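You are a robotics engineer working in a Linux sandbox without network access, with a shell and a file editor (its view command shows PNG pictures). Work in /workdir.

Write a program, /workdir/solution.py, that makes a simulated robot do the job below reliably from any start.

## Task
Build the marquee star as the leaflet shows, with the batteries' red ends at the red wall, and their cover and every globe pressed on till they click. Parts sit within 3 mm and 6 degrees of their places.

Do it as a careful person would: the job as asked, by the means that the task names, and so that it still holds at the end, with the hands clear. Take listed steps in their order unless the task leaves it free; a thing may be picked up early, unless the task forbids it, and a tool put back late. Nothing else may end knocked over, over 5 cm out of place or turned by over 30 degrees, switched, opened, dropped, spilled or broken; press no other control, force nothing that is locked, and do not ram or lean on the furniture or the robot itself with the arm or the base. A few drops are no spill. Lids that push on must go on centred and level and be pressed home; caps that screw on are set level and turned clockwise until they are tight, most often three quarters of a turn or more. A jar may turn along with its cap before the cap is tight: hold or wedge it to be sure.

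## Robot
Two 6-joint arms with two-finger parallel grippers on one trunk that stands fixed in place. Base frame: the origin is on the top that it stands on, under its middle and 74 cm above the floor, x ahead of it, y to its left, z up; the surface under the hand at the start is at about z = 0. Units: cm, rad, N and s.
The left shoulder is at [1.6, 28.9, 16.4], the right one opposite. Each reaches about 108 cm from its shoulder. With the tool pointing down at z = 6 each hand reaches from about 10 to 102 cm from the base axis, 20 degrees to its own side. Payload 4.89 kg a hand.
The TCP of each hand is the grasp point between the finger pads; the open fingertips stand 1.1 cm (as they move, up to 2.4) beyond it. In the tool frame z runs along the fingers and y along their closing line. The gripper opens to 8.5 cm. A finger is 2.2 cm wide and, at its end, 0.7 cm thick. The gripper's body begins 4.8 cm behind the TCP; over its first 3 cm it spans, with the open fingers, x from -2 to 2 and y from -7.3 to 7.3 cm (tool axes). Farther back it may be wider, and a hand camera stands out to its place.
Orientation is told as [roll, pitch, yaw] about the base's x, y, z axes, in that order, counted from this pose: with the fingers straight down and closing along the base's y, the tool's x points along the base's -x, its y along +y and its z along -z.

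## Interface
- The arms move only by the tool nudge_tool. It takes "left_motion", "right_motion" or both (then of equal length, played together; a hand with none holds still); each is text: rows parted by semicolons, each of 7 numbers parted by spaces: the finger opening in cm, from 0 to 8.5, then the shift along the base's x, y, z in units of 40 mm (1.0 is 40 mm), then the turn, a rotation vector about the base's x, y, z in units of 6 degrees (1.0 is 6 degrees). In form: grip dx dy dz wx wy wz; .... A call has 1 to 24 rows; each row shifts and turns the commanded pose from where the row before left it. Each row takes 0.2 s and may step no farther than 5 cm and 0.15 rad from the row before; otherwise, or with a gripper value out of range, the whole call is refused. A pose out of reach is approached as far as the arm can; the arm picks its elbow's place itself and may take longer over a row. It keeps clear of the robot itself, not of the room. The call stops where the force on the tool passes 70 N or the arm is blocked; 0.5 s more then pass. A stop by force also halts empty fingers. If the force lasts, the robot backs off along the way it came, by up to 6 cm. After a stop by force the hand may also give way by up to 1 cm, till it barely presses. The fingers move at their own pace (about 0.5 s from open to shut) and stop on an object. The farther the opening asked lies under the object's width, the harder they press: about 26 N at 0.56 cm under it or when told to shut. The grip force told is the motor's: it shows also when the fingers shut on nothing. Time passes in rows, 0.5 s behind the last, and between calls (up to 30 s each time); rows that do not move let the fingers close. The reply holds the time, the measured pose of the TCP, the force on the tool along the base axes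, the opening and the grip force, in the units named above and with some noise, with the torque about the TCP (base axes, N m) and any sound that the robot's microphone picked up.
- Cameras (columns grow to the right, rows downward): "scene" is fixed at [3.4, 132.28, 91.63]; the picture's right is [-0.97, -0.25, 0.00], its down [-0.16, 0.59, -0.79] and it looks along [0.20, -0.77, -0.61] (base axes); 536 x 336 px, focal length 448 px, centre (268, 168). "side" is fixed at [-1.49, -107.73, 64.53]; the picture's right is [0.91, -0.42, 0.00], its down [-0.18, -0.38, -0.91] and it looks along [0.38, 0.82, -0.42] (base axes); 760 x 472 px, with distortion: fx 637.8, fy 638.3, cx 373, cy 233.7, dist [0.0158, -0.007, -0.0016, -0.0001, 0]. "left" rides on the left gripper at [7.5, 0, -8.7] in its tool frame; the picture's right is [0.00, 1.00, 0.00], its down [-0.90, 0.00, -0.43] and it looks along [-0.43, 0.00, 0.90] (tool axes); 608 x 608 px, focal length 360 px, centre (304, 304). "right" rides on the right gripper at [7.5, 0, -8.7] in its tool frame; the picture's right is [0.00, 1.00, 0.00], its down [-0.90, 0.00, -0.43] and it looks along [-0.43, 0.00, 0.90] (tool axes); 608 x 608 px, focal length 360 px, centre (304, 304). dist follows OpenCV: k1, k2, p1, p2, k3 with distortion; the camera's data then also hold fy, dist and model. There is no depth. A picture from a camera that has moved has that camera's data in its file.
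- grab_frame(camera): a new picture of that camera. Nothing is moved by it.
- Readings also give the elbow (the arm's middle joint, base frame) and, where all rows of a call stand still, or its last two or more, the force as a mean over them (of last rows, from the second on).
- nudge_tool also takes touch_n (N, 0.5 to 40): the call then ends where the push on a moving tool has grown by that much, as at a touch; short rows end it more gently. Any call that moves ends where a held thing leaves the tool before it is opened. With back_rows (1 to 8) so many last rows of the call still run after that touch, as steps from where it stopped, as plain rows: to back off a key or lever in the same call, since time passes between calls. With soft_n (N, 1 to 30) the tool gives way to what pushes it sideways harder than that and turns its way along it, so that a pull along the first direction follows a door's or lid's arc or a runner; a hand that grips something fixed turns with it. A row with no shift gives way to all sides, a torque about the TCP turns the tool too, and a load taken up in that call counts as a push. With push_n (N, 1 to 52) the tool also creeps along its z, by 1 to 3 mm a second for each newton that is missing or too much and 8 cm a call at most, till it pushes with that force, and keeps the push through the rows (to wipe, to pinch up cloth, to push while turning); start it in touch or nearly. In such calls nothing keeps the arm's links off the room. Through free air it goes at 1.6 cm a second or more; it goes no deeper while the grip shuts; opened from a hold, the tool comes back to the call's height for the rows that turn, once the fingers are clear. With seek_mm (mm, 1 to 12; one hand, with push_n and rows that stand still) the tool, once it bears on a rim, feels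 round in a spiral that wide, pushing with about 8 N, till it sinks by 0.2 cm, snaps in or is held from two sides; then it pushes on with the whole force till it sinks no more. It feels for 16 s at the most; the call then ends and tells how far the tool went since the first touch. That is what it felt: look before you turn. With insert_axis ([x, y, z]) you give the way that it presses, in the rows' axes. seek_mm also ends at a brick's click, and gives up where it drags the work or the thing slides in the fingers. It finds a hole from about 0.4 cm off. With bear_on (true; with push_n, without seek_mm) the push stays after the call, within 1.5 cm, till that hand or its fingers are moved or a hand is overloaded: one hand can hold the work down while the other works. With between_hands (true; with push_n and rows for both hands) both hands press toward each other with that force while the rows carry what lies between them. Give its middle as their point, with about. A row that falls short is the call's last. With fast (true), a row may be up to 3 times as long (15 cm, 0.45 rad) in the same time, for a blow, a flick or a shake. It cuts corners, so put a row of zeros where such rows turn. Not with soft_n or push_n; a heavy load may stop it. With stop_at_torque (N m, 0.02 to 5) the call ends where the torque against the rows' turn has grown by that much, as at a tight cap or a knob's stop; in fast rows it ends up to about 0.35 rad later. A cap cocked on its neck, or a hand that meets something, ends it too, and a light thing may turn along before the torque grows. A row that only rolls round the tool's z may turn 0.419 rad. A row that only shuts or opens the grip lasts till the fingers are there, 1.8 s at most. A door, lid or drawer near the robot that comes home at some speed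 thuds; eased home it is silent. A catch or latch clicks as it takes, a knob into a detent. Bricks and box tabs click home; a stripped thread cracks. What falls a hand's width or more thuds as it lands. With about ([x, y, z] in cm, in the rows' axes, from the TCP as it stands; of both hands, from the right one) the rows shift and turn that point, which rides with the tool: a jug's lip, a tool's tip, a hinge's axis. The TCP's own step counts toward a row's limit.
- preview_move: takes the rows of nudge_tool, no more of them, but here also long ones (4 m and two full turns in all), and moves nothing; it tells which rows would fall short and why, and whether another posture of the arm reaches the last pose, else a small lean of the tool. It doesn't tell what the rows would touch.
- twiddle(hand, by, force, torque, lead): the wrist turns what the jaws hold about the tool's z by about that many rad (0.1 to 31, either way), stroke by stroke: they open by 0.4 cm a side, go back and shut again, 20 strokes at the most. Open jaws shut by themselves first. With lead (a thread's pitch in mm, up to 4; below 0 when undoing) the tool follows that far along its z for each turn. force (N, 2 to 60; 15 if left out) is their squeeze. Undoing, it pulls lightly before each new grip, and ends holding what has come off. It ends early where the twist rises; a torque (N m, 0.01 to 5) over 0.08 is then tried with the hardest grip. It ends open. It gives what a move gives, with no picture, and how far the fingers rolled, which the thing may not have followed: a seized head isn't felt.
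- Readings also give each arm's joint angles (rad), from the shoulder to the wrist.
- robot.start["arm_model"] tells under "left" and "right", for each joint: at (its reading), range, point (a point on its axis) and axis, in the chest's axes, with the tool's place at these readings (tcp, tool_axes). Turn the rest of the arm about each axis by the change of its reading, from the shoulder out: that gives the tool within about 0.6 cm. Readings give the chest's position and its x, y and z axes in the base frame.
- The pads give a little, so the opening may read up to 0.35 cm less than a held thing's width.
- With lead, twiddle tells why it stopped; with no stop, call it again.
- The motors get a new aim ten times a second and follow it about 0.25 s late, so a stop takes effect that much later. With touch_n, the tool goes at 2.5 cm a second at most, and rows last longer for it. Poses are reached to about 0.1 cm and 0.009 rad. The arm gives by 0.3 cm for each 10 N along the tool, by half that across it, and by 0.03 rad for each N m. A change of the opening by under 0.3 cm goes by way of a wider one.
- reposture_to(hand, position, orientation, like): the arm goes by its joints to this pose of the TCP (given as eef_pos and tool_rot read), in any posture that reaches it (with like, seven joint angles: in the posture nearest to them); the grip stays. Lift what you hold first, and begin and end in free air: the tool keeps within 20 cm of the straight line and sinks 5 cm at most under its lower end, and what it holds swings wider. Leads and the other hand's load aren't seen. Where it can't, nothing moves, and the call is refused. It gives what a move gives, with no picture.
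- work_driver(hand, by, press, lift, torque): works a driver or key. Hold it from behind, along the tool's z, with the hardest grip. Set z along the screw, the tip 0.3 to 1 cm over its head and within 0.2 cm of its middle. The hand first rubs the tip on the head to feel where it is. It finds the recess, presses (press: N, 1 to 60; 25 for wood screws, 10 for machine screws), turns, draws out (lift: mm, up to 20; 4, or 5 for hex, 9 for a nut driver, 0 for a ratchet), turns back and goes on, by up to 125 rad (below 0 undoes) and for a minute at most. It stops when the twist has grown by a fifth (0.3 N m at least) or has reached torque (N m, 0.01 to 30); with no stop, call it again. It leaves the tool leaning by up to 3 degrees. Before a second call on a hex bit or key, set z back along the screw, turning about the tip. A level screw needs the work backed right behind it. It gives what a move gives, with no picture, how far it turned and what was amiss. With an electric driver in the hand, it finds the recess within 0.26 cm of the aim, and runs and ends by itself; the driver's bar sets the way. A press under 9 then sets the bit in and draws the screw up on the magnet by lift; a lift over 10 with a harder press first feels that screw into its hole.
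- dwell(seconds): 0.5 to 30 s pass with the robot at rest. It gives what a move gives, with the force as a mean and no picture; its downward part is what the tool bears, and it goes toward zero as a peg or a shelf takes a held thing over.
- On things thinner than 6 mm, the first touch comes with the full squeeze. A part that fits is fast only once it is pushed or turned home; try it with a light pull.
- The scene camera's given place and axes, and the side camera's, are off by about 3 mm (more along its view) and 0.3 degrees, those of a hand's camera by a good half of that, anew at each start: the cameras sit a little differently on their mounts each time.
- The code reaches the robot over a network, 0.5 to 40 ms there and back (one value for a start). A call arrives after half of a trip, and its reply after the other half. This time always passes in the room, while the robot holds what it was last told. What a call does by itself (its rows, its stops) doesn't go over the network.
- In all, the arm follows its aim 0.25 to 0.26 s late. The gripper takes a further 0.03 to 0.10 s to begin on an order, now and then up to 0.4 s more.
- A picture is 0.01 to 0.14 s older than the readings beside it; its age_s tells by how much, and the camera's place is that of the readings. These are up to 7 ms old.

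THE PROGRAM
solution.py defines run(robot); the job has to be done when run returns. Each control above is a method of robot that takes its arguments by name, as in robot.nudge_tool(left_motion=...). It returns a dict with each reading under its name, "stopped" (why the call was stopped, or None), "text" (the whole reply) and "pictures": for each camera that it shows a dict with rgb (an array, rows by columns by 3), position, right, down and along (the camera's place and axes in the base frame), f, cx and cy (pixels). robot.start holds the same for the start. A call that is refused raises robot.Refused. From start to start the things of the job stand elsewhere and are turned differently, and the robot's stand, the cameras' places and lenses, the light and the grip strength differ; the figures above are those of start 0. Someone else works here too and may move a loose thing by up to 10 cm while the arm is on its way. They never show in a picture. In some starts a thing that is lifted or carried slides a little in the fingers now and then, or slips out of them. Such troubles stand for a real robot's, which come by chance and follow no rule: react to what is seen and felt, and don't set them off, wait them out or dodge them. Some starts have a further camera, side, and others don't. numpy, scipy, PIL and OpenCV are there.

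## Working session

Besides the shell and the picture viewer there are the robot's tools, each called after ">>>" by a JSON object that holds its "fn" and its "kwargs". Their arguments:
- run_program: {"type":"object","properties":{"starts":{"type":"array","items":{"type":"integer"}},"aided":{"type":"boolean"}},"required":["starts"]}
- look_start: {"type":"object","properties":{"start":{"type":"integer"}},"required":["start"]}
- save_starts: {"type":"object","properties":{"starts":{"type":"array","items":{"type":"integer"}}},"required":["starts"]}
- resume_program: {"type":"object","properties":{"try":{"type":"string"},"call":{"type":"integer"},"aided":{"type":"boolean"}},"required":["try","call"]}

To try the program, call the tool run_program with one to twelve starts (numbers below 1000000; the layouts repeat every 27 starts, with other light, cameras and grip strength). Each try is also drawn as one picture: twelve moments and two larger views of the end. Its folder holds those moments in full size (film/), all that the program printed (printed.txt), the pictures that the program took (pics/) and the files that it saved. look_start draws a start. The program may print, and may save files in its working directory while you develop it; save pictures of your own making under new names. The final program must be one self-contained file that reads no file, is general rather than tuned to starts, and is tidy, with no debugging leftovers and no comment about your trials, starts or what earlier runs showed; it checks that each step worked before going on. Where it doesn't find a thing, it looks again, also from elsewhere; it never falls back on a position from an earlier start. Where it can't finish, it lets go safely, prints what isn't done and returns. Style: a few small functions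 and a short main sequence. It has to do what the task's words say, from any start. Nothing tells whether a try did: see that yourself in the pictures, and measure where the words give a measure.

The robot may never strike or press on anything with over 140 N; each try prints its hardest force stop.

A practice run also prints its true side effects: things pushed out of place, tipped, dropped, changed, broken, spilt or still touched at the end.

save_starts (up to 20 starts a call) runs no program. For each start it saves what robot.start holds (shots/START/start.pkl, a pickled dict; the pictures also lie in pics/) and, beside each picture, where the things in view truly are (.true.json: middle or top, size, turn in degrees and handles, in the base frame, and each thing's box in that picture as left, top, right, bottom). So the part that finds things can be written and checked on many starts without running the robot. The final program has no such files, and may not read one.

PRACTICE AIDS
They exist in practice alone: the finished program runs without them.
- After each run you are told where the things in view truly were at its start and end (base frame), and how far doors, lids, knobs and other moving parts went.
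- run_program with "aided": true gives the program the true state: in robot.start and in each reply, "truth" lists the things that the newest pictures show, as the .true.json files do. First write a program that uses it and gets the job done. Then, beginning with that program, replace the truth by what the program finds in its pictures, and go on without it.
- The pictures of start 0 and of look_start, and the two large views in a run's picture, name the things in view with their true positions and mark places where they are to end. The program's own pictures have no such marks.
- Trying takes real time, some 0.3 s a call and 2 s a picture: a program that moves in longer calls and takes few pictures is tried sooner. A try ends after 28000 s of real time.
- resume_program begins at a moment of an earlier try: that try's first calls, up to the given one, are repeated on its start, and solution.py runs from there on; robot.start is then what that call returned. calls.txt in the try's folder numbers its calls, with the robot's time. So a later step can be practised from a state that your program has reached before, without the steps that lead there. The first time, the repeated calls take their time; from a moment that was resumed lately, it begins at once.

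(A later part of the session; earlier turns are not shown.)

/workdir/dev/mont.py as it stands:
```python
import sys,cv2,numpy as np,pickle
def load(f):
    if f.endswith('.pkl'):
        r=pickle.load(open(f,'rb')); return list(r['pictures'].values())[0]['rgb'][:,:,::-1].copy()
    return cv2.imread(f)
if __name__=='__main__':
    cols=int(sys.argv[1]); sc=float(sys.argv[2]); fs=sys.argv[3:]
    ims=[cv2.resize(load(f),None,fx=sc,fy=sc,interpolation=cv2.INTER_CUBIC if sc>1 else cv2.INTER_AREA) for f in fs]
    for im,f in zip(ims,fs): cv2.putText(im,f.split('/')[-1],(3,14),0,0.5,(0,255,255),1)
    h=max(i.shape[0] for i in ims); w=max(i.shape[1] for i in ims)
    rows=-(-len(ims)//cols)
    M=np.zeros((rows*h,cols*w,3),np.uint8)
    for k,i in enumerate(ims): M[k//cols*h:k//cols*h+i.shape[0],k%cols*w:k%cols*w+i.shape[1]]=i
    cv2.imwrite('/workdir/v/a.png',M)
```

View /workdir/v/a.png

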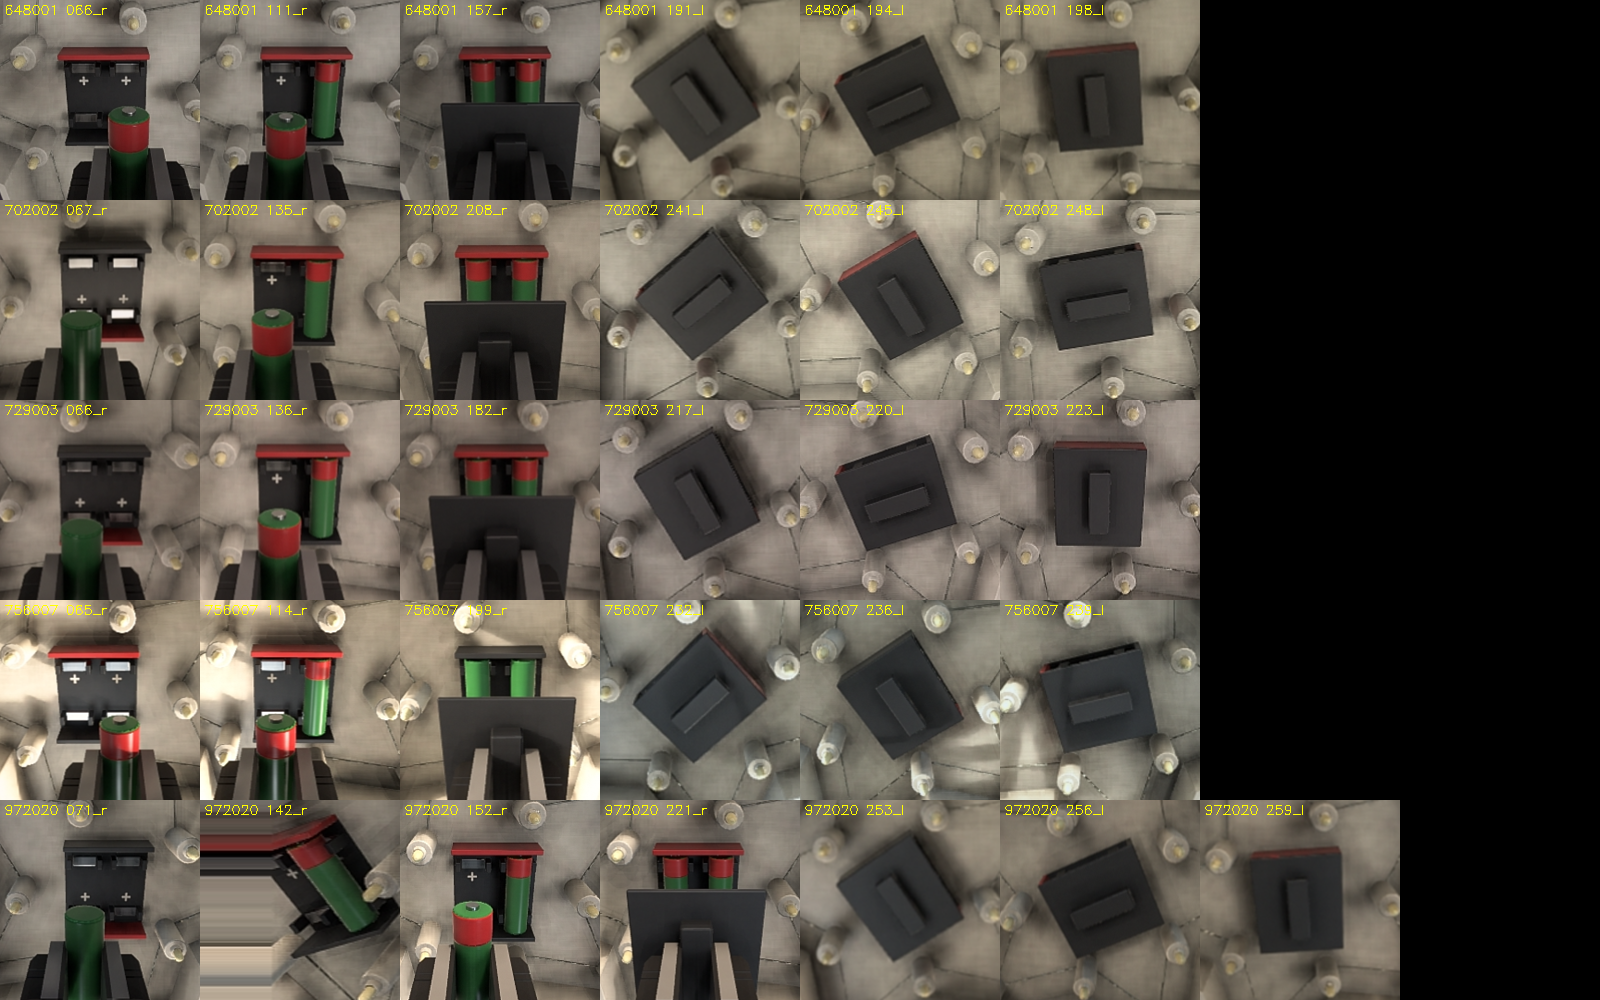

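View /workdir/runs/048_start783009/film.png

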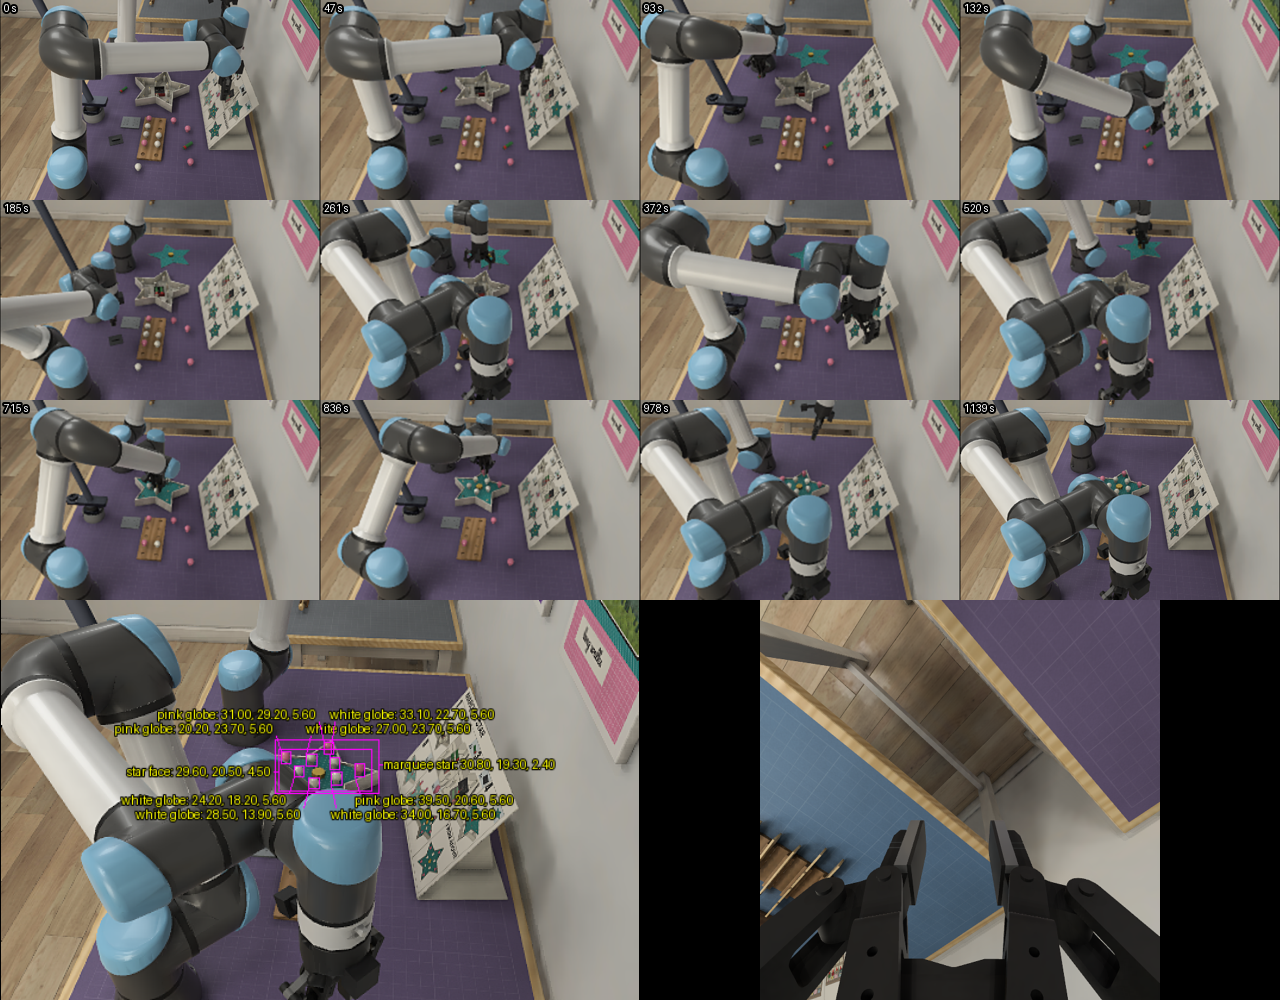

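```bash
cd /workdir && python dev/mont.py 3 0.85 $(ls runs/048_start729003/film/* | sed -n '1p;11p;$p') $(ls runs/048_start864013/film/* | sed -n '1p;11p;$p'); md5sum solution.py runs/048_start621000/solution.py; grep -nE "#" solution.py | grep -viE "^[0-9]+:# -----" | cut -c1-160; grep -n "print(" solution.py
```

```text
0775483efc88b8e5ae243ab2af613060  solution.py
0775483efc88b8e5ae243ab2af613060  runs/048_start621000/solution.py
108:GIVE = 0.03  # cm that the arm yields for each newton
109:TOUCH, FIRM, HARD = 4, 10, 17  # pushes, in N
112:# Where each hand looks at the table from: x, y, and its turn and lean in degrees
129:    rest: float  # the origin's height when it stands on the table
130:    grip: float  # the height of the gripped point over the origin
131:    room: float  # the room for the fingertips under that point
132:    widths: tuple  # between the pads: in the proper grip, and crosswise
133:    turns: int  # in how many turns it fits its place
134:    entry: float  # a part that touches higher than this over its seat has missed the opening
136:    solid: np.ndarray  # spheres that fill it
137:    slack: float = 0.0  # how far from its middle it can be lifted
138:    dip: float = 0.0  # how much deeper the fingertips feel for its plate, so as to take all of a low tab
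139:    carry: float = CARRY_HEIGHT  # the hand's height on the way with it
167:    raised: bool = False  # whether it lies on something else than the table
175:# The leaflet's steps, in the body's frame: x points to a tip, and the red wall lies toward -y
200:    offset: np.ndarray  # its origin in the tool's frame
201:    turn: float  # its yaw less the hand's
202:    lean: tuple  # the hand's pitch and roll when it is put down
203:    rest: float  # the height of its origin when it is put down
204:    ready: bool = False  # whether it can be fitted in this grip
231:        self.bumps = []  # where the wrist was when the arm met something unseen
376:# Colours, as the logarithms of purple over green and of red over blue, counted from the mat's
596:    pose: np.ndarray  # the middle of its front edge on the table, and the direction in which it leans
597:    wall: float  # how far ahead of the robot the mat ends at the wall
807:# Each gives the parts that one picture shows: those on the table, or those that lie raised on something else
821:        self.strayed = []  # parts, at the places where they went missing
822:        self.sightings = []  # pictures of raised parts, each with the place that it suggests
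888:        yaw = None if self.done else red_wall_yaw(views, star)  # fitted parts hide the wall and show red themselves
1054:        cost += -10 if bench.is_on_body(part) else 3 * part.raised  # on the body it lies in the way of the others
1292:            print(f'Fitting a {step.name}: {trouble}.')
1315:    print('Not fitted: ' + ', '.join(missing) + '.' if missing else 'The star is built.')
```

View /workdir/v/a.png

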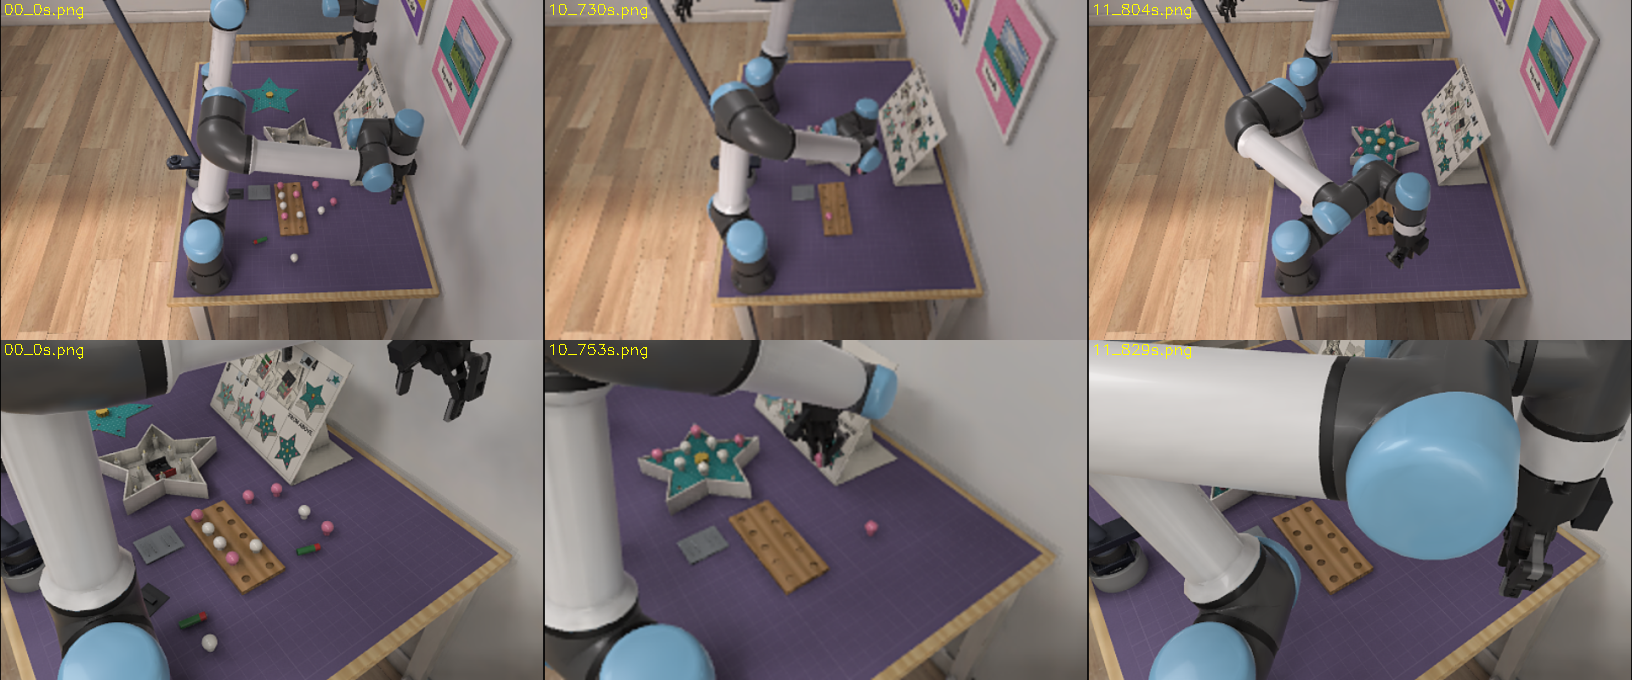

